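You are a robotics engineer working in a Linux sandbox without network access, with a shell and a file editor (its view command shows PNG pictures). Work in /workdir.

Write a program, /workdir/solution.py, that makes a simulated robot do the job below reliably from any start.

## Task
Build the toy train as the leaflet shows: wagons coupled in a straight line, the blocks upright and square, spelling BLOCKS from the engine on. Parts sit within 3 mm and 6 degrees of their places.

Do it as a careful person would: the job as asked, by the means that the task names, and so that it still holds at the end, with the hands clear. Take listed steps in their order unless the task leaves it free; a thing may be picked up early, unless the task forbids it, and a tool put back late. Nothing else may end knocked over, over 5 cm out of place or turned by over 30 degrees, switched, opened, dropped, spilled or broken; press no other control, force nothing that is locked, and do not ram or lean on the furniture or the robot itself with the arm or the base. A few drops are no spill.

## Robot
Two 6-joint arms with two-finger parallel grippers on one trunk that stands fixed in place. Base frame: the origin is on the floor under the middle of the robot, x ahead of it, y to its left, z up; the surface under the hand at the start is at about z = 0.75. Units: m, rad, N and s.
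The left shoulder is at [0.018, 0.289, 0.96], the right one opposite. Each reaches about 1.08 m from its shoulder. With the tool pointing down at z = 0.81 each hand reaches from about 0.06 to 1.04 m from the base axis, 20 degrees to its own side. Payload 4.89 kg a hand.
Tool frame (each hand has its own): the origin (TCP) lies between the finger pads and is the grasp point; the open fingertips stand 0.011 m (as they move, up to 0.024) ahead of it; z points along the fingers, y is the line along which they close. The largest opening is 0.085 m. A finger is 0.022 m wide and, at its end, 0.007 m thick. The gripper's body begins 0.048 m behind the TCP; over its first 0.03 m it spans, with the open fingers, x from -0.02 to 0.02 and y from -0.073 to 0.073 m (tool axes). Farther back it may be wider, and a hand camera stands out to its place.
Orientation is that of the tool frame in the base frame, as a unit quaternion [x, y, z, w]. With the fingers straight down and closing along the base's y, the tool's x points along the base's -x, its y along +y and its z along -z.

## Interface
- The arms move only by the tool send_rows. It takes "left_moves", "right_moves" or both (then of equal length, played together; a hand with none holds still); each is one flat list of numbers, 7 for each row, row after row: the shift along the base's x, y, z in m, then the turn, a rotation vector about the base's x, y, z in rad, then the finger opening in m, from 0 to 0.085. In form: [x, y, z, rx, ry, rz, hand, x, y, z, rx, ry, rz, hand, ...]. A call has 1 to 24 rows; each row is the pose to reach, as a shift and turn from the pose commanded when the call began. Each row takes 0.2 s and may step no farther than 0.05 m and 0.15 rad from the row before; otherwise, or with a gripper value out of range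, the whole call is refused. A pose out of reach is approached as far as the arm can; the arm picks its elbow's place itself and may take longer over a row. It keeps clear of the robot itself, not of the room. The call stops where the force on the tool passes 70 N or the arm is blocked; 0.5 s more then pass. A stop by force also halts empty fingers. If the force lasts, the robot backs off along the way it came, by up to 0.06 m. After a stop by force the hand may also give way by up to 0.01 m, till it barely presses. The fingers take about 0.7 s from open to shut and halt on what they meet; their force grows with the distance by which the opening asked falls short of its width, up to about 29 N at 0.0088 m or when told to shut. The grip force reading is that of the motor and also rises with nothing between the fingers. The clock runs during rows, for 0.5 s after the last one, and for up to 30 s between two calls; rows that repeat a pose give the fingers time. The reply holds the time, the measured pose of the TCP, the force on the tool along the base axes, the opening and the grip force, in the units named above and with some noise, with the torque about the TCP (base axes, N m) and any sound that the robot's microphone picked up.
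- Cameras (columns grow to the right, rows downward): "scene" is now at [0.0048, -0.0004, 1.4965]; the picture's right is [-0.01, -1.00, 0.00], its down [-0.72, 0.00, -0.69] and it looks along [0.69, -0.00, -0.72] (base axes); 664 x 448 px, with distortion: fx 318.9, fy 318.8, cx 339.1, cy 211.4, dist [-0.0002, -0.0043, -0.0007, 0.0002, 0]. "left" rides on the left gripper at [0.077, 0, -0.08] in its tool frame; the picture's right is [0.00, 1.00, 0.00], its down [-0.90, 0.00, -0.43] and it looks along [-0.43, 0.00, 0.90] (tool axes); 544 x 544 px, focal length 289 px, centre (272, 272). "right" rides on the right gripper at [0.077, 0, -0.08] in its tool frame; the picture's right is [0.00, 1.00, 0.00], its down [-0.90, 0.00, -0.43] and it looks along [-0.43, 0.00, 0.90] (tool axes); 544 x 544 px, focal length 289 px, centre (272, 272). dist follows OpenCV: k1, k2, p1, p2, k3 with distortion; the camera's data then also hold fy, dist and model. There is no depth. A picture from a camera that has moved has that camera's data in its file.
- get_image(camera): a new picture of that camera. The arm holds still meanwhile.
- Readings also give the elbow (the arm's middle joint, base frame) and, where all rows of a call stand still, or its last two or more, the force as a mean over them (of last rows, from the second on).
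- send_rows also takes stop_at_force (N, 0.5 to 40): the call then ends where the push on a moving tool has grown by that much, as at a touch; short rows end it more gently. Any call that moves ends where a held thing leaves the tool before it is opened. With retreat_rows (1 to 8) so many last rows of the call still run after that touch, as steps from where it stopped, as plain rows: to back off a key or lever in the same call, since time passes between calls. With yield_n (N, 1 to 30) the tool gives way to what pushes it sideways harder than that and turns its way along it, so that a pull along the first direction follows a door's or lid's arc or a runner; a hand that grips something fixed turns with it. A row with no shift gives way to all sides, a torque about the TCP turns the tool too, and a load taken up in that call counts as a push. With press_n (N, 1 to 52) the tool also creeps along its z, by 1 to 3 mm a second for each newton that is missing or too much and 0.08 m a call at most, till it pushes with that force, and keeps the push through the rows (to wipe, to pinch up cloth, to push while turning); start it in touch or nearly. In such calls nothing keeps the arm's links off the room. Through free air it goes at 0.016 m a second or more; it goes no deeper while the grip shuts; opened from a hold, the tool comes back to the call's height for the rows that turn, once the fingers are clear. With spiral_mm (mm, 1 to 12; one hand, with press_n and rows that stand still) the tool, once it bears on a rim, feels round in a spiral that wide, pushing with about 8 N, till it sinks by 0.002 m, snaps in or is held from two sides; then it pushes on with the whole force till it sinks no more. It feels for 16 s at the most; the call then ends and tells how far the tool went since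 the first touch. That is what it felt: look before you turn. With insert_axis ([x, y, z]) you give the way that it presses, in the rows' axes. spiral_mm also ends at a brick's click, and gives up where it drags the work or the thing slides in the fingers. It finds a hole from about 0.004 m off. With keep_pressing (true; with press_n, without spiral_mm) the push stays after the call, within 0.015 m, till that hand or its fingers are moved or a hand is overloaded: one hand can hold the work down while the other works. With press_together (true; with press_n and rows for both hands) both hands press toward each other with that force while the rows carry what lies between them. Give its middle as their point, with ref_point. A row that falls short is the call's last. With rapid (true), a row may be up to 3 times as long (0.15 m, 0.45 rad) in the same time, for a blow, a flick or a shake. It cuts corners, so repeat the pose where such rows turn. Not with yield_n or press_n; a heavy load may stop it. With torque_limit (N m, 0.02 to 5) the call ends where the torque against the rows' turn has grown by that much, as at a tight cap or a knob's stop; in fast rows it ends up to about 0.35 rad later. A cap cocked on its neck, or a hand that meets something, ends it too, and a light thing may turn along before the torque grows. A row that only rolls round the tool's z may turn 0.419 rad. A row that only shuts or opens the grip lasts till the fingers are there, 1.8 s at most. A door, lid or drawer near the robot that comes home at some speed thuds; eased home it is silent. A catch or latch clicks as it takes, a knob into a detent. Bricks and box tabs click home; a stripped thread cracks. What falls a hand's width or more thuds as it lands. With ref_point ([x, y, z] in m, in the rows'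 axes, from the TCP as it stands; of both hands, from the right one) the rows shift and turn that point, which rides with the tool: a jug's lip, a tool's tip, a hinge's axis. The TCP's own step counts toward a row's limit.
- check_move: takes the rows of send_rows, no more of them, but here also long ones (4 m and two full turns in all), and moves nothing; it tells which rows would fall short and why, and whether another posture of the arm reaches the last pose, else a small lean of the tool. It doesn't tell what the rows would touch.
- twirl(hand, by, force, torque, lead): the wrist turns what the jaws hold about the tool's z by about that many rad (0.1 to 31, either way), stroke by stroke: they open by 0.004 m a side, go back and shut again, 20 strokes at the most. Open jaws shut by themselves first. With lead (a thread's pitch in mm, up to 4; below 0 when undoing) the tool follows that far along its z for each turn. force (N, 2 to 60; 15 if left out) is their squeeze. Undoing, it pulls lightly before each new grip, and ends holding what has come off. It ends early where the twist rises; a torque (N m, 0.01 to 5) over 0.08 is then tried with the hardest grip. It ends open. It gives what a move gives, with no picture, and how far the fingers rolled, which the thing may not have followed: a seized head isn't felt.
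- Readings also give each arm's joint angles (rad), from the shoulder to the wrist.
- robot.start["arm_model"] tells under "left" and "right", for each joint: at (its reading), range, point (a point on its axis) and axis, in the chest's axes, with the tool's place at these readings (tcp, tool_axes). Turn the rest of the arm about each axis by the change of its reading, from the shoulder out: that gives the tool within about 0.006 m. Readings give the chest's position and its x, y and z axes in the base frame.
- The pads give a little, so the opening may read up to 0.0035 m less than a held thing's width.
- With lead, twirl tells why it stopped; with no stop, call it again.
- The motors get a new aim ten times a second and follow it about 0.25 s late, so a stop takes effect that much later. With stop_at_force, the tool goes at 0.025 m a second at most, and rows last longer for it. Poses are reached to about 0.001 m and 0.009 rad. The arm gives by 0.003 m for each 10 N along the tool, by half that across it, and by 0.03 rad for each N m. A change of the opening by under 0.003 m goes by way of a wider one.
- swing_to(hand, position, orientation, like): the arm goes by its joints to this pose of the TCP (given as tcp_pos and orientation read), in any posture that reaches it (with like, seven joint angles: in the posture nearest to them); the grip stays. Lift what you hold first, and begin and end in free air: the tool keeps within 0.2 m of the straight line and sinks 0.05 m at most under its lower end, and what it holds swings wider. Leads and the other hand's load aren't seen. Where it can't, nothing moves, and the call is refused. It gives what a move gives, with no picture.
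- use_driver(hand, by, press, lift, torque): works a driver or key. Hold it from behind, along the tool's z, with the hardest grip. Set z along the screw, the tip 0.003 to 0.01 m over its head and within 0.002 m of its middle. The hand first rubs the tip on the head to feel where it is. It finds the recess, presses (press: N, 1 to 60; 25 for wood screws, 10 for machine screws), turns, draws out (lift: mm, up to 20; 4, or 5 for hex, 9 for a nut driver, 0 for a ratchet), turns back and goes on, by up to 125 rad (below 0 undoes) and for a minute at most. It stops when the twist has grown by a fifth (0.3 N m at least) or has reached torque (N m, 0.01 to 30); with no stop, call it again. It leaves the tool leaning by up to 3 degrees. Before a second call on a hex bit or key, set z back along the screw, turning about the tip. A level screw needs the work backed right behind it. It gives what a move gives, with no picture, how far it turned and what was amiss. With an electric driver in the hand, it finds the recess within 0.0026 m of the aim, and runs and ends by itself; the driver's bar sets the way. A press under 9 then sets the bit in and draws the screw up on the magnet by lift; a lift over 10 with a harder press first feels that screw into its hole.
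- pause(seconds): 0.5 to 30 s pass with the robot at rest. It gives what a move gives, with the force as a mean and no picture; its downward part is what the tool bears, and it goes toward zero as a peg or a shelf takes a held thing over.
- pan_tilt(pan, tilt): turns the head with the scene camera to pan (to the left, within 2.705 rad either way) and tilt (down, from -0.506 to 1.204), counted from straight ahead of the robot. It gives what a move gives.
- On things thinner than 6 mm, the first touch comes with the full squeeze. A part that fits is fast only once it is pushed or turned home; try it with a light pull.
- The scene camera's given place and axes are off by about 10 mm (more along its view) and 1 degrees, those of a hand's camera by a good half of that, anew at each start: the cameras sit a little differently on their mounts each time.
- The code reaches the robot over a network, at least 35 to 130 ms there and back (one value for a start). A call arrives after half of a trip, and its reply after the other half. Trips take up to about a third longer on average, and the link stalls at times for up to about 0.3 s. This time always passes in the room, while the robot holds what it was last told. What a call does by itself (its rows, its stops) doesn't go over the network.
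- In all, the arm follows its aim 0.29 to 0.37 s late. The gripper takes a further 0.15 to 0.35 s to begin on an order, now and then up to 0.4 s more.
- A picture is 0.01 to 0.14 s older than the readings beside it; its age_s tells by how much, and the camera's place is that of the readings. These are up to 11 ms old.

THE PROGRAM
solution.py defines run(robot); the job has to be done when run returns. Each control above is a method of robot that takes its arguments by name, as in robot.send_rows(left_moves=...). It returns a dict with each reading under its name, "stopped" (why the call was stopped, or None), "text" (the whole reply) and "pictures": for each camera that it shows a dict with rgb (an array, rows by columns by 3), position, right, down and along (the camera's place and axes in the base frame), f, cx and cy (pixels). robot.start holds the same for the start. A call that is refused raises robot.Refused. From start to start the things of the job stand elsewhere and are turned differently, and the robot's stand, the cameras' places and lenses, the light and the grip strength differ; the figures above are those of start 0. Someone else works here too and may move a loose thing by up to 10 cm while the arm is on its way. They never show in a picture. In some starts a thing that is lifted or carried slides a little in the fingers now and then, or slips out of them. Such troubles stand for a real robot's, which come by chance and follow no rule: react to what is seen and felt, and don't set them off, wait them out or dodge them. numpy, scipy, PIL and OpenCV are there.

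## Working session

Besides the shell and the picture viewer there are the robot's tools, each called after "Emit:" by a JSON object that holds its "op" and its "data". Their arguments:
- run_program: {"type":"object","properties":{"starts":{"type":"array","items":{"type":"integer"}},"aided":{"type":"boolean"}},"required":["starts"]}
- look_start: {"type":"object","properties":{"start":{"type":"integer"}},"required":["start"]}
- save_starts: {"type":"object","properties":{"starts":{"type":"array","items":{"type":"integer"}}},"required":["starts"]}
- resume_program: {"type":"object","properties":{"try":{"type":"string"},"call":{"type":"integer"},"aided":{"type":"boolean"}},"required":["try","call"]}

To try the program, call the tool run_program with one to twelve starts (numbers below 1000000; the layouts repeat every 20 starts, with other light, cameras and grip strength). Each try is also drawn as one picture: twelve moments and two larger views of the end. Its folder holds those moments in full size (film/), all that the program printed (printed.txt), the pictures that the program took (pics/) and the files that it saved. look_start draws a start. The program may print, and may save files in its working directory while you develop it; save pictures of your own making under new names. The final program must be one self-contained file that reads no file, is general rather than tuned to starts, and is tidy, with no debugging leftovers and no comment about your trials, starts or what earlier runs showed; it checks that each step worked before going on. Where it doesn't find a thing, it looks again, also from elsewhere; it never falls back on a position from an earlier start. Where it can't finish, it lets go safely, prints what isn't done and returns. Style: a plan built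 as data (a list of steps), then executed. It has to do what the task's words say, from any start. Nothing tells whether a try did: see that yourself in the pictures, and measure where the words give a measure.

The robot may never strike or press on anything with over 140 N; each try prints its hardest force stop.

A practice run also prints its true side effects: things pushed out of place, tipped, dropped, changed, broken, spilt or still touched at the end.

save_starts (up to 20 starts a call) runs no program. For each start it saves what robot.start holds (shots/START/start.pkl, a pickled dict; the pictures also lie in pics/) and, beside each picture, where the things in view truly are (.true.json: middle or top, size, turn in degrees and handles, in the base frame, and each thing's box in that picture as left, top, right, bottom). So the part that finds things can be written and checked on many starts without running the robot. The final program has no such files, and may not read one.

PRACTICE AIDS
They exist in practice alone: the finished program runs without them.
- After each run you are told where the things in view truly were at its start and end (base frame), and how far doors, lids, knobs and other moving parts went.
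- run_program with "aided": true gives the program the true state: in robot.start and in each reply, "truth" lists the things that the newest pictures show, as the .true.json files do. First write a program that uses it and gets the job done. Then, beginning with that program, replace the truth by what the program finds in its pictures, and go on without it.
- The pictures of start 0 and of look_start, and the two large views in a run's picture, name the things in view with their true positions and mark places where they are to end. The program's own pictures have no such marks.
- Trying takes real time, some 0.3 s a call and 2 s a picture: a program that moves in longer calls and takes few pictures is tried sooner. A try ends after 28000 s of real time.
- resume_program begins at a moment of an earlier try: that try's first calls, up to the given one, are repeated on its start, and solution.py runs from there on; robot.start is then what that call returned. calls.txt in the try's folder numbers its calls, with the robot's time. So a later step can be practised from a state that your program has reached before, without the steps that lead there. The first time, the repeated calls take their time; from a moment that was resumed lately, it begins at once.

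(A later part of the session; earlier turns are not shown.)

```bash
cd /workdir && cat src/f_builder.py
```

```text
# ---------------------------------------------------------------- the plan

@dataclass(frozen=True)
class Step:
    """One thing to do. A part's place is given in the frame of a vehicle, its host."""
    action: str
    part: str = ""
    host: str = ""
    x: float = 0                # the place along the host, mm
    z: float = 0                # the height of the part's underside there, mm
    entry: float = 0            # how far the part goes down over its peg or pin, mm

    def __str__(self):
        return f"{self.action} {self.part}".strip()


PLAN = [
    Step("survey"),
    Step("stand", "chassis"),
    Step("mount", "boiler", "chassis", x=-31, z=28, entry=52),
    Step("mount", "cab", "chassis", x=40, z=28, entry=56),
    Step("mount", "funnel", "chassis", x=-48, z=62, entry=18),
    Step("mount", "dome", "chassis", x=-14, z=62, entry=11),
    Step("mount", "roof", "chassis", x=40, z=74, entry=10),
    Step("couple", "wagon 1", "chassis", entry=16),
    Step("couple", "wagon 2", "wagon 1", entry=16),
    Step("mount", "block B", "wagon 1", x=-47, z=28, entry=28),
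    Step("mount", "block L", "wagon 1", x=0, z=28, entry=28),
    Step("mount", "block O", "wagon 1", x=47, z=28, entry=28),
    Step("mount", "block C", "wagon 2", x=-47, z=28, entry=28),
    Step("mount", "block K", "wagon 2", x=0, z=28, entry=28),
    Step("mount", "block S", "wagon 2", x=47, z=28, entry=28),
    Step("inspect"),
    Step("straighten", "wagon 1", "chassis", x=173),
    Step("straighten", "wagon 2", "chassis", x=346),
]
# Each hand's pictures of the work place: the point looked at (board frame, y towards the hand's
# side), and the bearing and slant of the look in degrees.
SURVEY = [(0.0, 0.24, 0, 15), (0.03, 0.02, -20, 42), (0.0, 0.28, 80, 32),
          (0.0, 0.04, -80, 34), (-0.08, 0.25, -140, 14), (0.08, 0.22, 25, 40)]
OUTER_PEGS = np.array([(-47, 0, 0), (47, 0, 0)]) * MM
TOUCH, DRAG = 6, 15             # N, at which a move stops in free air and while sliding a wagon
TRIES = 24                      # transfers and setbacks for one step


# ---------------------------------------------------------------- carrying it out

class Builder:
    """Carries out steps: looks, picks, puts, checks, and recovers from setbacks."""

    def __init__(self, robot):
        self.robot = robot
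        self.arms = [Arm(robot, "left"), Arm(robot, "right")]
        self.scene = self.planner = None
        self.focus = None               # where the last thing was done
        self.inspected = False          # nothing was handled since the train was looked over

    # ------------------------------------------------------------ moving and looking

    def travel(self, arm, T):
        """Bring a tool to a pose through free air, with the other arm out of the way."""
        for other in self.arms:
            if other is not arm and not other.resting:
                self.go(other, *self.planner.way(other, other.home))
        self.go(arm, *self.planner.way(arm, T))

    def go(self, arm, *waypoints, **options):
        stopped = arm.move(*waypoints, **options)
        if stopped:
            raise Setback(f"the {arm.name} arm {stopped}")

    def approach(self, arm, T, force=TOUCH):
        """Bring a tool exactly to a pose close by, ready to stop at a touch."""
        self.go(arm, arm.aim_for(T), stride=0.01, stop_at_force=force)

    def look(self, arm):
        view = arm.picture()
        colour = view.board_colour(self.scene.board)
        if colour is not None:
            arm.colour = colour
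        if arm.colour is None:
            raise Setback(f"the {arm.name} camera does not see the board")
        view.classify(arm.colour)
        if arm.held:
            self.measure_grip(arm, view)
            view.mask_hand(placed(SHAPES[arm.held], view.tool @ arm.grip))
        return view

    def measure_grip(self, arm, view):
        """See how the held part lies in the fingers now."""
        if not arm.is_squeezing:
            raise Setback(f"the {arm.held} slipped out of the fingers")
        shape, axes = SHAPES[arm.held], view.tool[:3, :3]
        expected = view.tool @ arm.grip
        T = fit(shape, expected, [view], [], stiffness((1, 0.4, 1, 0.6, 1, 0.6), axes), (5, 4, 3, 2, 2))
        score = judge(shape, T, [view], []) or 0
        if score < 0.85:
            slides = grid(np.arange(-14, 15, 2), [0], np.arange(-8, 21, 2), [0], np.arange(-36, 37, 6), [0])
            rough = best_twist(shape, expected, [view], [], slides @ np.kron(np.eye(2), axes.T))[1]
            for start in (expected, rough):
                slid = fit(shape, start, [view], [], stiffness((4, 0.4, 4, 0.6, 5, 0.6), axes), (9, 7, 5, 3, 2, 2))
                again = judge(shape, slid, [view], []) or 0
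                if again > score + 0.12:
                    score, T = again, slid
        if score < 0.3:
            raise Setback(f"the {arm.held} is not seen in the fingers")
        arm.grip = inverse(view.tool) @ T
        self.scene.put(arm.held, T)

    def look_from(self, arm, target, distance, bearing, slant):
        """A picture of a point, from farther off where there is no room; none if out of reach."""
        arm.opening = MAX_OPENING
        for farther in np.arange(0, 0.25, 0.03):
            T = arm.vantage(target, distance + farther, bearing * DEG * arm.side, slant * DEG)
            if T is not None and self.planner.is_clear(arm, T, 0.04):
                self.travel(arm, T)
                return [self.look(arm)]
        return []

    def look_everywhere(self, offset=(0, 0)):
        board = self.scene.board
        return [view for arm in self.arms for x, y, bearing, slant in SURVEY
                for view in self.look_from(arm, apply(board, (x + offset[0], (y + offset[1]) * arm.side, 0)),
                                           0.42, bearing, slant)]

    def look_around(self, point):
        """A few close pictures of one place."""
        arm = self.arm_for(point)
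        return [view for bearing, slant in ((0, 20), (60, 35), (-50, 30))
                for view in self.look_from(arm, point, 0.3, bearing, slant)]

    def arm_for(self, point):
        return max(self.arms, key=lambda arm: arm.side * point[1] + 0.2 * (not arm.resting))

    def take_stock(self, views, near=None):
        """Check the known parts against pictures, and search these for the missing ones."""
        scene = self.scene
        for name in SHAPES:
            if name in scene.poses and scene.track(name, nearest_views(views, scene.centre(name), 4)) is False:
                scene.forget(name)
        overhead = scene.overhead(views, near)
        for tumbled, name in itertools.product((False, True) if near is None else (True,), SHAPES):
            if name not in scene.poses:
                scene.find(name, overhead, tumbled)

    def confirm(self, name, views, complaint, host=None):
        """Refit a part, and before it the vehicle that it depends on; complain if it is gone."""
        scene = self.scene
        host = host or scene.host_of(name)
        if host:
            scene.track(host, views)
        if scene.track(name, views) is False:
            scene.forget(name)
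            raise Setback(f"the {name} {complaint}")

    def search(self, names):
        """Look again, and from other places, until the named parts are known."""
        offsets = [(0, 0), (-0.14, 0.08), (0.06, -0.1)]
        while missing := [name for name in names if name not in self.scene.poses]:
            if not offsets:
                raise Impasse("not found: " + ", ".join(missing))
            self.take_stock(self.look_everywhere(offsets.pop(0)))

    # ------------------------------------------------------------ picking and putting

    def grasp(self, name, move):
        """Close the fingers on a part; returns its pose in the tool frame."""
        arm, scene, shape = move.arm, self.scene, SHAPES[name]
        planned = scene.poses[name]
        self.focus, self.inspected = scene.centre(name), False
        arm.opening = move.pick.opening
        self.travel(arm, shifted(planned @ move.hold, HOVER * UP))
        self.confirm(name, [self.look(arm)], "is not where it was")
        found = shape.nearest_twin(scene.poses[name], planned)
        if np.abs(twist_between(shape, planned, found)).max() > 5:
            raise Setback(f"the {name} has moved")
        for height in (HOVER / 2, 0):
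            self.approach(arm, shifted(found @ move.hold, height * UP))
        arm.set_fingers(move.width - 0.014)
        if not -0.009 < arm.width - move.width < 0.0035:
            raise Setback(f"the fingers did not close on the {name}")
        # The pads centre and square the part, but leave it where it is along them.
        twist = twist_between(shape, inverse(move.hold), inverse(arm.tool) @ found)
        return twisted(shape, inverse(move.hold), twist * (1, 0, 1, 0, 1, 0))

    def pick(self, name, move):
        arm = move.arm
        arm.held, arm.grip = name, self.grasp(name, move)
        self.scene.put(name, arm.tool @ arm.grip)
        self.go(arm, shifted(arm.aim, HOVER * UP))
        self.look(arm)

    def put(self, move, step=None):
        """Set the held part down at the transfer's target, or at its place in the train."""
        arm, scene = move.arm, self.scene
        name, shape = arm.held, SHAPES[arm.held]
        entry, host = (step.entry * MM, step.host) if step else (0, "")

        def goal():
            T = shape.nearest_twin(self.goal(step), move.target) if host else move.target
            return shape.nearest_twin(T, T @ move.hold @ arm.grip) if shape.symmetry == 0 else T

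        def tool_at(height):
            return shifted(goal() @ inverse(arm.grip), height * UP)

        def is_lined_up():
            self.look(arm)
            error = twist_between(shape, scene.poses[name], shape.nearest_twin(goal(), scene.poses[name]))
            return np.hypot(*error[:2]) < 1.2 and np.abs(error[3:]).max() < 1.5

        hover = max(entry + 0.04, 0.06)
        self.travel(arm, tool_at(hover))
        self.focus = goal()[:3, 3]
        for _ in range(4):
            view = self.look(arm)
            if host and scene.track(host, [view]) is False:
                raise Setback(f"the {host} is not where it was")
            for _ in range(3 if host else 0):
                self.approach(arm, tool_at(entry + 0.006))
                if is_lined_up():
                    break
                self.go(arm, arm.aim_for(tool_at(entry + 0.018)))
            arm.move(arm.aim_for(tool_at(entry + 0.003)), arm.aim_for(tool_at(-0.003)),
                     stride=0.005, stop_at_force=TOUCH)
            if not arm.is_squeezing:
                raise Setback(f"the {name} slipped out of the fingers")
            if (arm.tool @ arm.grip)[2, 3] - goal()[2, 3] < (0.0025 if host else 0.006):
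                break
            self.go(arm, shifted(arm.aim, (tool_at(hover)[2, 3] - arm.tool[2, 3]) * UP))
        else:
            raise Setback(f"the {name} does not go down to its place")
        scene.put(name, goal(), None if shape.is_vehicle else host)
        self.release(arm, move.put.opening)
        self.confirm(name, [self.look(arm)], "did not stay where it was put", host)

    def release(self, arm, opening):
        arm.set_fingers(opening)
        arm.held = None
        self.go(arm, shifted(arm.aim, HOVER * UP))

    def set_aside(self, arm):
        """Put the held part down at a free place, as it lies in the fingers."""
        name, scene, planner = arm.held, self.scene, self.planner
        scene.put(name, arm.tool @ arm.grip)
        hold, options = inverse(arm.grip), []
        for cost, T in planner.stages(name):
            stance = planner.stance(arm, shifted(T @ hold, 0.003 * UP), arm.width, name)
            if stance:
                options.append((cost + stance.cost + abs(stance.roll - arm.roll(arm.aim)), T, stance))
        if not options:
            raise Impasse(f"there is no room for the {name}")
        _, T, stance = min(options, key=lambda option: option[0])
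        self.travel(arm, shifted(T @ hold, 0.06 * UP))
        arm.move(arm.aim_for(shifted(T @ hold, -0.01 * UP)), stride=0.005, stop_at_force=TOUCH)
        scene.put(name, T)
        self.release(arm, stance.opening)

    def free_hands(self):
        """Get both hands empty, open and up."""
        scene = self.scene
        for arm in self.arms:
            if arm.held and not arm.is_squeezing:
                scene.forget(arm.held)
                arm.held, self.focus = None, np.r_[arm.tool[:2, 3], scene.board[2, 3]]
            if not arm.held and arm.is_squeezing:
                arm.set_fingers(arm.width + 0.016)
            if arm.tool[2, 3] < scene.board[2, 3] + 0.15:
                self.go(arm, shifted(arm.aim, (scene.board[2, 3] + 0.15 - arm.tool[2, 3]) * UP))
            if arm.held:
                self.set_aside(arm)

    def recover(self, thoroughly):
        """After a setback: free the hands and see how things now lie."""
        self.free_hands()
        if thoroughly:
            self.take_stock(self.look_everywhere())
        self.take_stock(self.look_around(self.focus), self.focus)

    # ------------------------------------------------------------ the steps

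    def survey(self, step):
        """Find the board, calibrate the hand cameras on it, find the parts and choose the line."""
        views = [View(picture, None if camera == "scene" else camera)
                 for camera, picture in self.robot.start["pictures"].items()]
        board = locate_board(views, TABLE + BOARD_THICKNESS)
        for pan, tilt in ((0, 0.9), (0.4, 0.7), (-0.4, 0.7)):
            if board is None:
                self.robot.pan_tilt(pan=pan, tilt=tilt)
                view = View(self.robot.get_image(camera="scene")["pictures"]["scene"])
                board = locate_board([view], TABLE + BOARD_THICKNESS)
        if board is None:
            raise Impasse("the work board is not in sight")
        self.scene, self.focus = Scene(board), board[:3, 3]
        self.planner = Planner(self.scene, self.arms)
        views = self.look_everywhere()
        self.scene.calibrate(views, self.arms, (24, 20, 14, 10, 6, 4, 3, 2))
        self.scene.measure_case(views)
        self.take_stock(views)
        self.scene.calibrate(views, self.arms, (3, 2, 1.5))
        self.planner.choose_line()

    def transfer(self, step):
        """Move a step's part nearer to its place, or else one part that hinders this."""
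        name, scene, planner = step.part, self.scene, self.planner
        self.search([name, step.host] if step.host else [name])
        goal, move = self.goal(step), None
        hindering = [name] if scene.topmost(name) != name else []
        if SHAPES[name].is_vehicle and not hindering:
            along = apply(inverse(planner.line) @ goal, SHAPES[name].vertices)[:, 0]
            hindering = planner.lane_users((along.min(), along.max())) + planner.cornered()
            hindering = [other for other in hindering if other != name]
        if not hindering:
            move = planner.route(name, goal)
        for _ in range(4):
            if move:
                hindering = sorted(move.pick.in_the_way | move.put.in_the_way)
            if not hindering:
                break
            moves = [(other, planner.park(other)) for other in map(scene.topmost, hindering)]
            name, move = min(moves, key=lambda item: item[1].cost if item[1] else np.inf)
            hindering = []
        if move is None:
            raise Setback(f"there is no way to take the {name}")
        self.pick(name, move)
        self.put(move, step if move.arrives else None)

    def inspect(self, step):
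        """Look the whole train over."""
        points = [apply(self.planner.line, (x, 0, 0.03)) for x in (0.0, 0.173, 0.346)]
        points.sort(key=lambda point: self.arm_for(point).resting)
        self.take_stock([view for point in points for bearing in (-25, 40)
                         for view in self.look_from(self.arm_for(point), point, 0.25, bearing, 30)])
        self.inspected = True

    def straighten(self, step):
        """Slide a coupled wagon into the engine's line without lifting it."""
        name, goal = step.part, self.goal(step)
        move = self.planner.transfer(name, self.scene.poses[name], [(0, goal)], {})
        if move is None:
            raise Setback(f"there is no way to take the {name}")
        arm, grip = move.arm, self.grasp(name, move)
        for _ in range(6):
            if out_of_line(arm.tool @ grip, goal) < 0.7 * MM:
                break
            self.approach(arm, goal @ inverse(grip), DRAG)
        self.scene.put(name, self.scene.levelled(WAGON, arm.tool @ grip))
        self.release(arm, move.put.opening)

    def goal(self, step):
        """Where a step's part belongs, given where its host stands."""
        if step.action == "stand":
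            return self.planner.line
        host = self.scene.poses[step.host]
        if step.action == "couple":
            return level(*apply(host, PIN * (1, 1, 0)), yaw_of(self.planner.line)) @ level(*-RING[:2], 0)
        return host @ level(step.x * MM, 0, step.z * MM)

    def is_done(self, step):
        if self.planner is None or self.planner.line is None:
            return False
        if not step.part:
            return step.action == "survey" or self.inspected
        if not {step.part, step.host or step.part} <= self.scene.poses.keys():
            return False
        shape, T, goal = SHAPES[step.part], self.scene.poses[step.part], self.goal(step)
        error = twist_between(shape, shape.nearest_twin(goal, T), T)
        shift, angle = np.linalg.norm(error[:3]), np.linalg.norm(error[3:])
        is_level = abs(error[2]) < 2 and np.hypot(*error[3:5]) < 2
        if step.action == "stand":
            is_loaded = bool(self.scene.load(step.part, T))
            return is_level and ((shift < 12 and angle < 4) or (is_loaded and self.planner.suits(T)))
        if step.action == "couple":
            return is_level and angle < 12 and np.linalg.norm(apply(T, RING) - apply(goal, RING)) < 4 * MM
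        if step.action == "mount":
            return shift < 3 and angle < 4
        return out_of_line(T, goal) < 2 * MM

    def open_steps(self, plan):
        """The steps that are not done; what the others have built is to be left alone."""
        undone, built = [], set()
        for step in plan:
            if not self.is_done(step):
                undone.append(step)
            elif step.part:
                built.add(step.part)
                if step.action == "stand":
                    self.planner.line = self.scene.poses[step.part]
                if step.action == "mount":
                    self.scene.put(step.part, self.scene.poses[step.part], step.host)
        if self.planner:
            self.planner.fixed = built
        return undone

    def carry_out(self, plan):
        """Work at the first open step until there is none."""
        actions = {"survey": self.survey, "stand": self.transfer, "mount": self.transfer,
                   "couple": self.transfer, "inspect": self.inspect, "straighten": self.straighten}
        tries, setbacks, finished, upset = Counter(), Counter(), set(), False
        while undone := self.open_steps(plan):
            step = undone[0]
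            finished.update(plan[:plan.index(step)])
            tries[step] += 1
            if tries[step] > TRIES:
                raise Impasse(f"too many tries to {step}")
            try:
                if upset and step.action != "survey":
                    self.recover(thoroughly=setbacks[step] % 3 == 2)
                    setbacks[step] += 1
                elif step in finished and not self.inspected:
                    finished.remove(step)           # no work is taken apart without a fresh look
                    self.inspect(step)
                else:
                    actions[step.action](step)
                upset = False
            except (Setback, self.robot.Refused) as setback:
                print(f"{step}: {setback}")
                upset = True

    def withdraw(self):
        """Leave the hands empty and clear; a part that can go nowhere else is lowered where it is."""
        for _ in range(3 if self.planner else 0):
            try:
                self.free_hands()
                for arm in self.arms:
                    if not arm.resting:
                        self.go(arm, *self.planner.way(arm, arm.home))
                return
            except (Setback, Impasse, self.robot.Refused) as setback:
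                print(f"withdraw: {setback}")
            for arm in self.arms:
                if arm.held:
                    arm.move(shifted(arm.aim, (TABLE - arm.aim[2, 3]) * UP), stride=0.01, stop_at_force=TOUCH)
                    arm.set_fingers(arm.width + 0.016)
                    arm.held = None


def out_of_line(T, goal):
    """How far a wagon's outer pegs stand beside their places."""
    return np.linalg.norm((apply(T, OUTER_PEGS) - apply(goal, OUTER_PEGS))[:, :2], axis=1).max()


def run(robot):
    builder = Builder(robot)
    try:
        builder.carry_out(PLAN)
    except Impasse as impasse:
        print(f"Giving up: {impasse}")
    finally:
        builder.withdraw()
    undone = builder.open_steps(PLAN)
    print("Not done: " + ", ".join(map(str, undone)) if undone else "The train is built.")
```

```bash
cd /workdir && cat src/c_arm.py src/d_scene.py
```

```text
# ---------------------------------------------------------------- the arms

DOWN = np.diag([-1.0, 1.0, -1.0])


class Setback(Exception):
    """Something did not go as meant; the step is tried again after a new look."""


class Impasse(Exception):
    """Trying again would not help."""


class Arm:
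    """One arm: its reach, its moves, its fingers and its camera."""
    UPPER, FORE, LINK, TOOL, OFFSET = 0.425, 0.392, 0.1, 0.242, 0.133
    RADII = (0.045, 0.052, 0.049, 0.06)         # of the links, from the hand to the forearm
    ROLL_LIMIT = 2.9

    def __init__(self, robot, name):
        self.robot, self.name, self.reply = robot, name, robot.start
        self.side = 1 if name == "left" else -1
        self.base = np.add(robot.start["chest position"], robot.start["arm_model"][name]["point"][0])
        self.opening = MAX_OPENING
        self.mount = np.eye(4)          # true camera pose in the reported one
        self.bias = np.eye(4)           # tool pose by the camera in the tool pose as read
        self.colour = None              # the board's colour in this camera
        self.held, self.grip = None, None       # the part in the fingers, its pose in the tool frame
        self.aim = self.tool
        self.home = pose((0.3, 0.42 * self.side, 1.12), DOWN)

    @property
    def reading(self):
        R = Rotation.from_quat(self.reply[self.name + "_orientation"]).as_matrix()
        return pose(self.reply[self.name + "_tcp_pos"], R)

    @property
    def tool(self):
        return self.reading @ self.bias

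    @property
    def resting(self):
        return np.linalg.norm(self.aim[:3, 3] - self.home[:3, 3]) < 0.02

    @property
    def width(self):
        return float(np.clip(self.reply[self.name + "_width"], 0, MAX_OPENING))

    @property
    def is_squeezing(self):
        return self.width > self.opening + 0.003

    def wrist(self, point, axis):
        """The wrist's centre, the arm plane's radial and normal, and the last link's direction."""
        centre = point - self.TOOL * axis
        away = centre - self.base
        heading = np.arctan2(away[1], away[0]) + self.side * np.arcsin(
            min(1.0, self.OFFSET / np.hypot(away[0], away[1])))
        radial = np.array([np.cos(heading), np.sin(heading), 0])
        normal = np.cross(UP, radial)
        return centre, radial, normal, unit(np.cross(axis, normal))

    def roll(self, T):
        """The last joint's angle at a pose."""
        link = self.wrist(T[:3, 3], T[:3, 2])[3]
        return float(np.arctan2(link @ T[:3, 1], -link @ T[:3, 0]))

    def rolled(self, point, axis, roll):
        x = turn(axis * roll) @ -self.wrist(point, axis)[3]
        return pose(point, np.c_[x, np.cross(axis, x), axis])

    def links(self, T):
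        """Balls (x, y, z, radius) along the wrist and forearm; None if the pose is out of reach."""
        centre, radial, normal, link = self.wrist(T[:3, 3], T[:3, 2])
        bend = centre - self.LINK * link
        out, rise = (bend - self.base) @ radial, bend[2] - self.base[2]
        span = np.hypot(out, rise)
        if out < 0.08 or not 0.25 < span < 0.803 or abs(self.roll(T)) > self.ROLL_LIMIT:
            return None
        lift = np.arctan2(rise, out) + np.arccos(
            (span ** 2 + self.UPPER ** 2 - self.FORE ** 2) / (2 * span * self.UPPER))
        elbow = self.base + self.UPPER * (np.cos(lift) * radial + np.sin(lift) * UP)
        chain = [T[:3, 3] - 0.16 * T[:3, 2], centre, bend, bend + self.side * 0.127 * normal, elbow]
        balls = np.vstack([np.linspace((*a, r), (*b, r), 8) for a, b, r in zip(chain, chain[1:], self.RADII)])
        other_home = self.home[:2, 3] * (1, -1)
        crowded = np.linalg.norm(np.vstack([balls[:, :2], T[:2, 3]]) - other_home, axis=1).min() < 0.22
        return None if crowded else balls

    def between(self, A, B, stride):
        """Poses from A to B in a straight line, each within one row's step of the last."""
        rolls, lean = (self.roll(A), self.roll(B)), swing(A[:3, 2], B[:3, 2])
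        count = int(np.linalg.norm(B[:3, 3] - A[:3, 3]) / stride) + 1
        while True:
            poses = [self.rolled(A[:3, 3] + t * (B[:3, 3] - A[:3, 3]), turn(t * lean) @ A[:3, 2],
                                 rolls[0] + t * (rolls[1] - rolls[0]))
                     for t in np.linspace(0, 1, count + 1)]
            most = max(np.linalg.norm(rotvec_of(Q[:3, :3] @ P[:3, :3].T)) for P, Q in zip(poses, poses[1:]))
            if most < 0.14 or count > 200:
                return poses[1:]
            count = int(count * most / 0.135) + 1

    def send(self, poses, **options):
        """Play poses as rows; returns why the robot stopped, or None."""
        for start in range(0, len(poses), 20):
            chunk = poses[start:start + 20]
            rows = [np.r_[T[:3, 3] - self.aim[:3, 3], rotvec_of(T[:3, :3] @ self.aim[:3, :3].T), self.opening]
                    for T in chunk]
            self.reply = self.robot.send_rows(**{self.name + "_moves": np.ravel(rows).tolist()}, **options)
            self.aim = self.tool if self.reply["stopped"] else chunk[-1]
            if self.reply["stopped"]:
                return self.reply["stopped"]
        return None

    def move(self, *waypoints, stride=None, **options):
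        stride = stride or (0.03 if self.held else 0.045)
        legs = zip((self.aim, *waypoints), waypoints)
        return self.send([T for A, B in legs for T in (*self.between(A, B, stride), B)], **options)

    def aim_for(self, T):
        """The command that brings the tool to T, given how far it now is from its command."""
        now = self.tool
        return pose(T[:3, 3] + self.aim[:3, 3] - now[:3, 3], self.aim[:3, :3] @ now[:3, :3].T @ T[:3, :3])

    def vantage(self, target, distance, bearing, slant):
        """A pose within reach from which the camera looks at a point, slanting towards the bearing."""
        R = turn(bearing * UP) @ turn((0, np.arccos(CAMERA[2, 2]) - slant, 0)) @ DOWN
        ideal = target - R @ (distance * CAMERA[:3, 2] + CAMERA[:3, 3])
        handy = np.array([0.45, 0.25 * self.side, ideal[2]])
        for share in np.linspace(0, 1, 17):
            T = pose(ideal + share * (handy - ideal), R)
            if self.links(T) is not None and T[0, 3] > 0.25:
                return T
        return None

    def set_fingers(self, opening):
        self.opening = float(np.clip(opening, 0, MAX_OPENING))
        return self.send([self.aim] * 2)

    def picture(self):
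        picture = self.robot.get_image(camera=self.name)["pictures"][self.name]
        view = View(picture, self.name, self.width, self.mount)
        self.bias = inverse(self.reading) @ view.tool
        return view


# ---------------------------------------------------------------- what is where

TABLE = 0.75
# The room kept free for the furniture, as boxes of (low, high) corners in the board's frame.
# The open case is its inside and three walls; their y counts from where the case begins.
CASE = np.array([[(-0.28, 0, -0.1), (0.45, 0.55, 0.19)], [(-0.28, 0, -0.1), (0.45, 0.02, 0.211)],
                 [(-0.28, 0, -0.1), (-0.17, 0.55, 0.211)], [(0.17, 0, -0.1), (0.45, 0.55, 0.211)]])
LEAFLET = np.array([[(0.214, -0.31, -0.1), (0.45, 0.25, 0.275)]])
LEAFLET_LEAN = 27 * DEG
SLIDES = grid(np.arange(-18, 19, 3), np.arange(-18, 19, 3), [0], [0], [0], (-10, -5, 0, 5, 10))
SHIFTS = grid(*[np.arange(-16, 17, 4)] * 3, [0], [0], [0])
TUMBLES = [np.eye(3)] + [turn(tilt * DEG * turn(bearing * DEG * UP)[0])
                         for tilt in (20, 40) for bearing in range(0, 360, 45)]


def gap_to(points, solids):
    """The least distance from some points to some placed solids; negative inside."""
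    gap, middle = 0.03, points.mean(0)
    spread = np.linalg.norm(points - middle, axis=1).max()
    for solid, T in solids:
        centre = apply(T, solid.centre)
        if np.linalg.norm(centre - middle) < spread + solid.radius + gap:
            near = points[np.square(points - centre).sum(1) < (solid.radius + max(gap, 0)) ** 2]
            if len(near):
                gap = min(gap, solid.distance((near - T[:3, 3]) @ T[:3, :3]).min())
    return gap


def gap_to_boxes(points, boxes):
    """How far each point is from the nearest of some upright boxes; negative inside."""
    beyond = np.maximum(boxes[:, :1] - points, points - boxes[:, 1:])
    return (np.linalg.norm(np.maximum(beyond, 0), axis=2) + np.minimum(beyond.max(2), 0)).min(0)


def distinct(shape, poses, most=3):
    """Some poses without those that repeat an earlier one, and with only so many at one place."""
    kept = []
    for T in poses:
        near = [twist for twist in (twist_between(shape, T, P) for P in kept) if np.linalg.norm(twist[:3]) < 30]
        if len(near) < most and all(np.abs(twist[3:]).max() > 25 for twist in near):
            kept.append(T)
    return kept


class Scene:
    """The poses of the board and the parts, kept up to date from pictures."""

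    def __init__(self, board):
        self.board = board
        self.case = BOARD_HALF[1] + 0.012       # the y at which the case begins
        self.poses = {}
        self.seats = {}                 # for each part on a peg, the vehicle and its pose on it

    def centre(self, name):
        return apply(self.poses[name], SHAPES[name].centre)

    def host_of(self, name):
        return self.seats[name][0] if name in self.seats else None

    def load(self, name, T):
        """The poses of the parts on a vehicle's pegs, if it stood at T."""
        return {rider: T @ seat for rider, (host, seat) in self.seats.items() if host == name}

    def put(self, name, T, host=None):
        """Note a part's pose, and the vehicle that carries it; its own load goes along."""
        self.poses.update({name: T, **self.load(name, T)})
        self.seats.pop(name, None)
        if host:
            self.seats[name] = (host, inverse(self.poses[host]) @ T)

    def forget(self, name):
        for part in (name, *self.load(name, np.eye(4))):
            self.poses.pop(part, None)
        self.seats.pop(name, None)

    def around(self, name, T, reach=0.25):
        """The solids of the other parts near a part at T."""
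        return [piece for other, P in {**self.poses, **self.load(name, T)}.items()
                if other != name and np.linalg.norm(P[:3, 3] - T[:3, 3]) < reach
                for piece in placed(SHAPES[other], P)]

    def topmost(self, name):
        """The part that has to come off first if this one is to be lifted; itself if it is free."""
        feet = {other: apply(T, RING if SHAPES[other] is WAGON else SHAPES[other].centre)
                for other, T in self.poses.items()}
        while True:
            del feet[name]
            solids = placed(SHAPES[name], self.poses[name])
            above = [other for other, foot in feet.items() if cast(foot, -UP[None], solids)[0][0] >= 0]
            if not above:
                return name
            name = above[-1]

    def ground(self, points):
        """The height of the board or the table under each point."""
        local = apply(inverse(self.board), points)
        return self.board[2, 3] - BOARD_THICKNESS * (np.abs(local[..., :2]) > BOARD_HALF).any(-1)

    def grounded(self, shape, T):
        """A pose raised or lowered until the part touches the ground."""
        points = apply(T, np.vstack([shape.vertices, shape.skin]))
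        return shifted(T, (self.ground(points) - points[:, 2]).max() * UP)

    def levelled(self, shape, T):
        """The nearest pose in which a part lies flat on the ground."""
        ups = [R[2] for R in (np.eye(3), *shape.rests)]
        up = T[2, :3]
        if shape.symmetry == 0:
            ups = [np.r_[unit(up[:2]) * np.hypot(*u[:2]), u[2]] for u in ups]
        elif shape.symmetry > 1:
            ups = np.vstack([np.eye(3), -np.eye(3)])
        up = T[:3, :3] @ max(ups, key=lambda u: u @ up)
        return self.grounded(shape, turned_about(T, apply(T, shape.centre), turn(swing(up, UP))))

    def lies_flat(self, name):
        shape, T = SHAPES[name], self.poses[name]
        return np.abs(twist_between(shape, T, self.levelled(shape, T))).max() < 0.3

    def furniture_gap(self, points):
        """How far each point is from the case and from the leaflet, which leans back."""
        local = apply(inverse(self.board), points)
        upright = local - np.outer(local[:, 2] * np.tan(LEAFLET_LEAN), (1, 0, 0))
        return np.minimum(gap_to_boxes(local - (0, self.case, 0), CASE), gap_to_boxes(upright, LEAFLET))

    def measure_case(self, views):
        """Find where the pale foot of the clear case begins on the table."""
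        ys = np.arange(BOARD_HALF[1] + 0.008, BOARD_HALF[1] + 0.08, MM)
        points = apply(self.board, grid(ys, np.linspace(-0.12, 0.12, 25), [-BOARD_THICKNESS])[:, [1, 0, 2]])
        starts = []
        for view in nearest_views(views, points.mean(0), 4):
            uv = view.project(points)
            shown = sample(view.clear, uv).reshape(len(ys), -1).all(0)
            wooden = (view.evidence("table", uv) + view.evidence("wood", uv)).reshape(len(ys), -1)
            if shown.sum() > 8 and apply(inverse(self.board), view.eye)[1] < ys[0] - 0.03:
                pale = np.median(wooden[:, shown], axis=1) < 0.5
                starts.append(ys[-1 - np.argmin(pale[::-1])] if not pale.all() else ys[0])
        if starts:
            self.case = np.median(starts)

    def settle(self, name, T, views):
        """Fit a part from a rough pose, both lying flat and leaning; the better one with its score."""
        shape = SHAPES[name]
        T = fit(shape, T, views, self.around(name, T), LOOSE, (9, 7, 6, 5, 4, 3))
        others, on_ground = self.around(name, T), self.grounded(shape, T)
        flat = fit(shape, self.levelled(shape, T), views, others, STANDING, (4, 3, 2, 1.5))
        leaning = fit(shape, T, views, others, LEANING, (3, 2, 1.5),
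                      on_ground if T[2, 3] - on_ground[2, 3] < 5 * MM else T)
        unsupported = min(abs(self.grounded(shape, leaning)[2, 3] - leaning[2, 3]),
                          max(0.0, gap_to(apply(leaning, shape.skin), others)))
        return max([((judge(shape, flat, views, others) or 0) + 0.04, flat),
                    ((judge(shape, leaning, views, others) or 0) - 15 * unsupported, leaning)],
                   key=lambda item: item[0])

    def track(self, name, views):
        """Refit a part where it is believed to be: True, False, or None if the pictures do not tell."""
        shape, T = SHAPES[name], self.poses[name]
        host, others = self.host_of(name), self.around(name, T)
        T = fit(shape, T, views, others, STILL if host or self.lies_flat(name) else LEANING, (6, 4, 3, 2, 1.5))
        score = judge(shape, T, views, others)
        if score is None:
            return None
        if score < SURE and not host:
            again, moved = self.settle(name, best_twist(shape, T, views, others, SLIDES)[1], views)
            if again > score + 0.12:
                if not shape.is_vehicle and np.abs(twist_between(shape, T, moved)).max() > 8:
                    return False            # it may have toppled too, so it has to be found anew
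                score, T = again, moved
        if score >= SEEN:
            self.put(name, T, host)
            return True
        return None if host and (score > GONE or self.topmost(name) != name) else False

    def overhead(self, views, near=None):
        """A map of the whole work place, or of the surroundings of a point."""
        if near is None:
            return Overhead(views, self.board, (-0.42, -0.68), (0.3, 0.52))
        middle = apply(inverse(self.board), near)[:2]
        return Overhead(views, self.board, middle - 0.24, middle + 0.24)

    def taken(self, overhead, counts):
        """The cells of a map that the furniture and some solids of the known parts cover."""
        taken = self.furniture_gap(apply(overhead.frame, overhead.cells)) < 0.016
        taken = np.uint8(taken).reshape(overhead.size)
        for name, T in self.poses.items():
            for solid in filter(counts, SHAPES[name].solids):
                body = apply(inverse(overhead.frame) @ T, solid.vertices)
                corners = ((body[:, :2] - overhead.low) / overhead.CELL).round().astype(np.int32)[:, ::-1]
                cv2.fillConvexPoly(taken, cv2.convexHull(corners.copy()), 1)
        return taken > 0

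    def lying_poses(self, name, overhead):
        """Rough poses in which a part may lie on the ground."""
        shape = SHAPES[name]
        for T in distinct(shape, guesses(shape, overhead, self.taken(overhead, bool)))[:8]:
            views = nearest_views(overhead.views, apply(T, shape.centre), 5)
            yield self.grounded(shape, best_twist(shape, self.grounded(shape, T), views, [], SLIDES)[1])

    def tumbled_poses(self, name, overhead):
        """Rough poses in which a part may lie on or against other parts."""
        shape = SHAPES[name]
        taken = self.taken(overhead, lambda solid: solid.paint == shape.solids[0].paint and not shape.is_vehicle)
        rated = []
        for floor in (0.012, 0.036, 0.064):
            for T in distinct(shape, guesses(shape, overhead, taken, floor))[:3]:
                views = nearest_views(overhead.views, apply(T, shape.centre), 3)
                rated += [best_twist(shape, T @ turned_about(np.eye(4), shape.centre, R), views, [], SHIFTS)
                          for R in TUMBLES]
        yield from distinct(shape, [T for _, T in sorted(rated, key=lambda item: -item[0])], 6)[:10]

    def find(self, name, overhead, tumbled):
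        """Search the pictures for a part on the ground, and if it may have tumbled, anywhere."""
        shape, best = SHAPES[name], (SEEN, None, [])
        starts = itertools.chain(self.lying_poses(name, overhead),
                                 self.tumbled_poses(name, overhead) if tumbled else ())
        for count, T in enumerate(starts):
            views = nearest_views(overhead.views, apply(T, shape.centre), 5)
            score, T = self.settle(name, T, views)
            bodies = [(solid, P) for other, P in self.poses.items() for solid in SHAPES[other].solids[:1]]
            if score > best[0] and gap_to(apply(T, shape.skin), bodies) > -4 * MM:
                best = (score, T, views)
            if best[0] > SURE and count >= shape.is_vehicle:
                break
        _, T, views = best
        if T is None:
            return
        if shape.marking:
            T = self.settle(name, which_way_up(shape, T, views, self.around(name, T)), views)[1]
        if shape.symmetry == 0:
            T = T @ level(0, 0, 0, np.arctan2(T[2, 1], T[2, 0]))
        if shape.two_sided:
            T = max(shape.twins(T), key=lambda P: P[2, 2])
        self.put(name, T)

    def calibrate(self, views, arms, reaches):
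        """Fit the cameras' mounts, the table's height, the board and the known parts together."""
        names = list(self.poses)
        things = [(BOARD, STANDING)] + [(SHAPES[n], STANDING if self.lies_flat(n) else LEANING) for n in names]
        hands = [arm.name for arm in arms]
        for reach in reaches:
            poses = [self.board] + [self.poses[n] for n in names]
            normal = block_diag(*[stiffness((6, 6, 6, 0.7, 0.7, 0.7))] * len(arms),
                                *[prior for _, prior in things], 1.0)
            pull = np.zeros(len(normal))
            pull[-1] = (TABLE + BOARD_THICKNESS - self.board[2, 3]) / MM
            for k, (name, (shape, _), T) in enumerate(zip([None, *names], things, poses)):
                others = self.around(name, T, 0.25 if name else 1.0)
                for view in views:
                    error, weight, of_part, of_camera = edge_terms(view, shape, T, others, reach)
                    slopes = np.c_[of_camera, of_part, of_part[:, 2]]
                    index = np.r_[6 * hands.index(view.hand) + np.arange(6), 6 * (len(arms) + k) + np.arange(6), -1]
                    normal[np.ix_(index, index)] += slopes.T @ (slopes * weight[:, None])
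                    pull[index] += slopes.T @ (weight * error)
            change = np.linalg.solve(normal, pull)
            twists = change[:-1].reshape(-1, 6)
            for arm, twist in zip(arms, twists):
                arm.mount = arm.mount @ pose(twist[:3] * MM, turn(twist[3:] * DEG))
            poses = [shifted(twisted(shape, T, twist), change[-1] * MM * UP)
                     for (shape, _), T, twist in zip(things, poses, twists[len(arms):])]
            self.board = level(*poses[0][:3, 3], yaw_of(poses[0]))
            self.poses.update(zip(names, poses[1:]))
            for view in views:
                view.pose = view.given @ arms[hands.index(view.hand)].mount
        for view in views:
            view.mask_hand()
```

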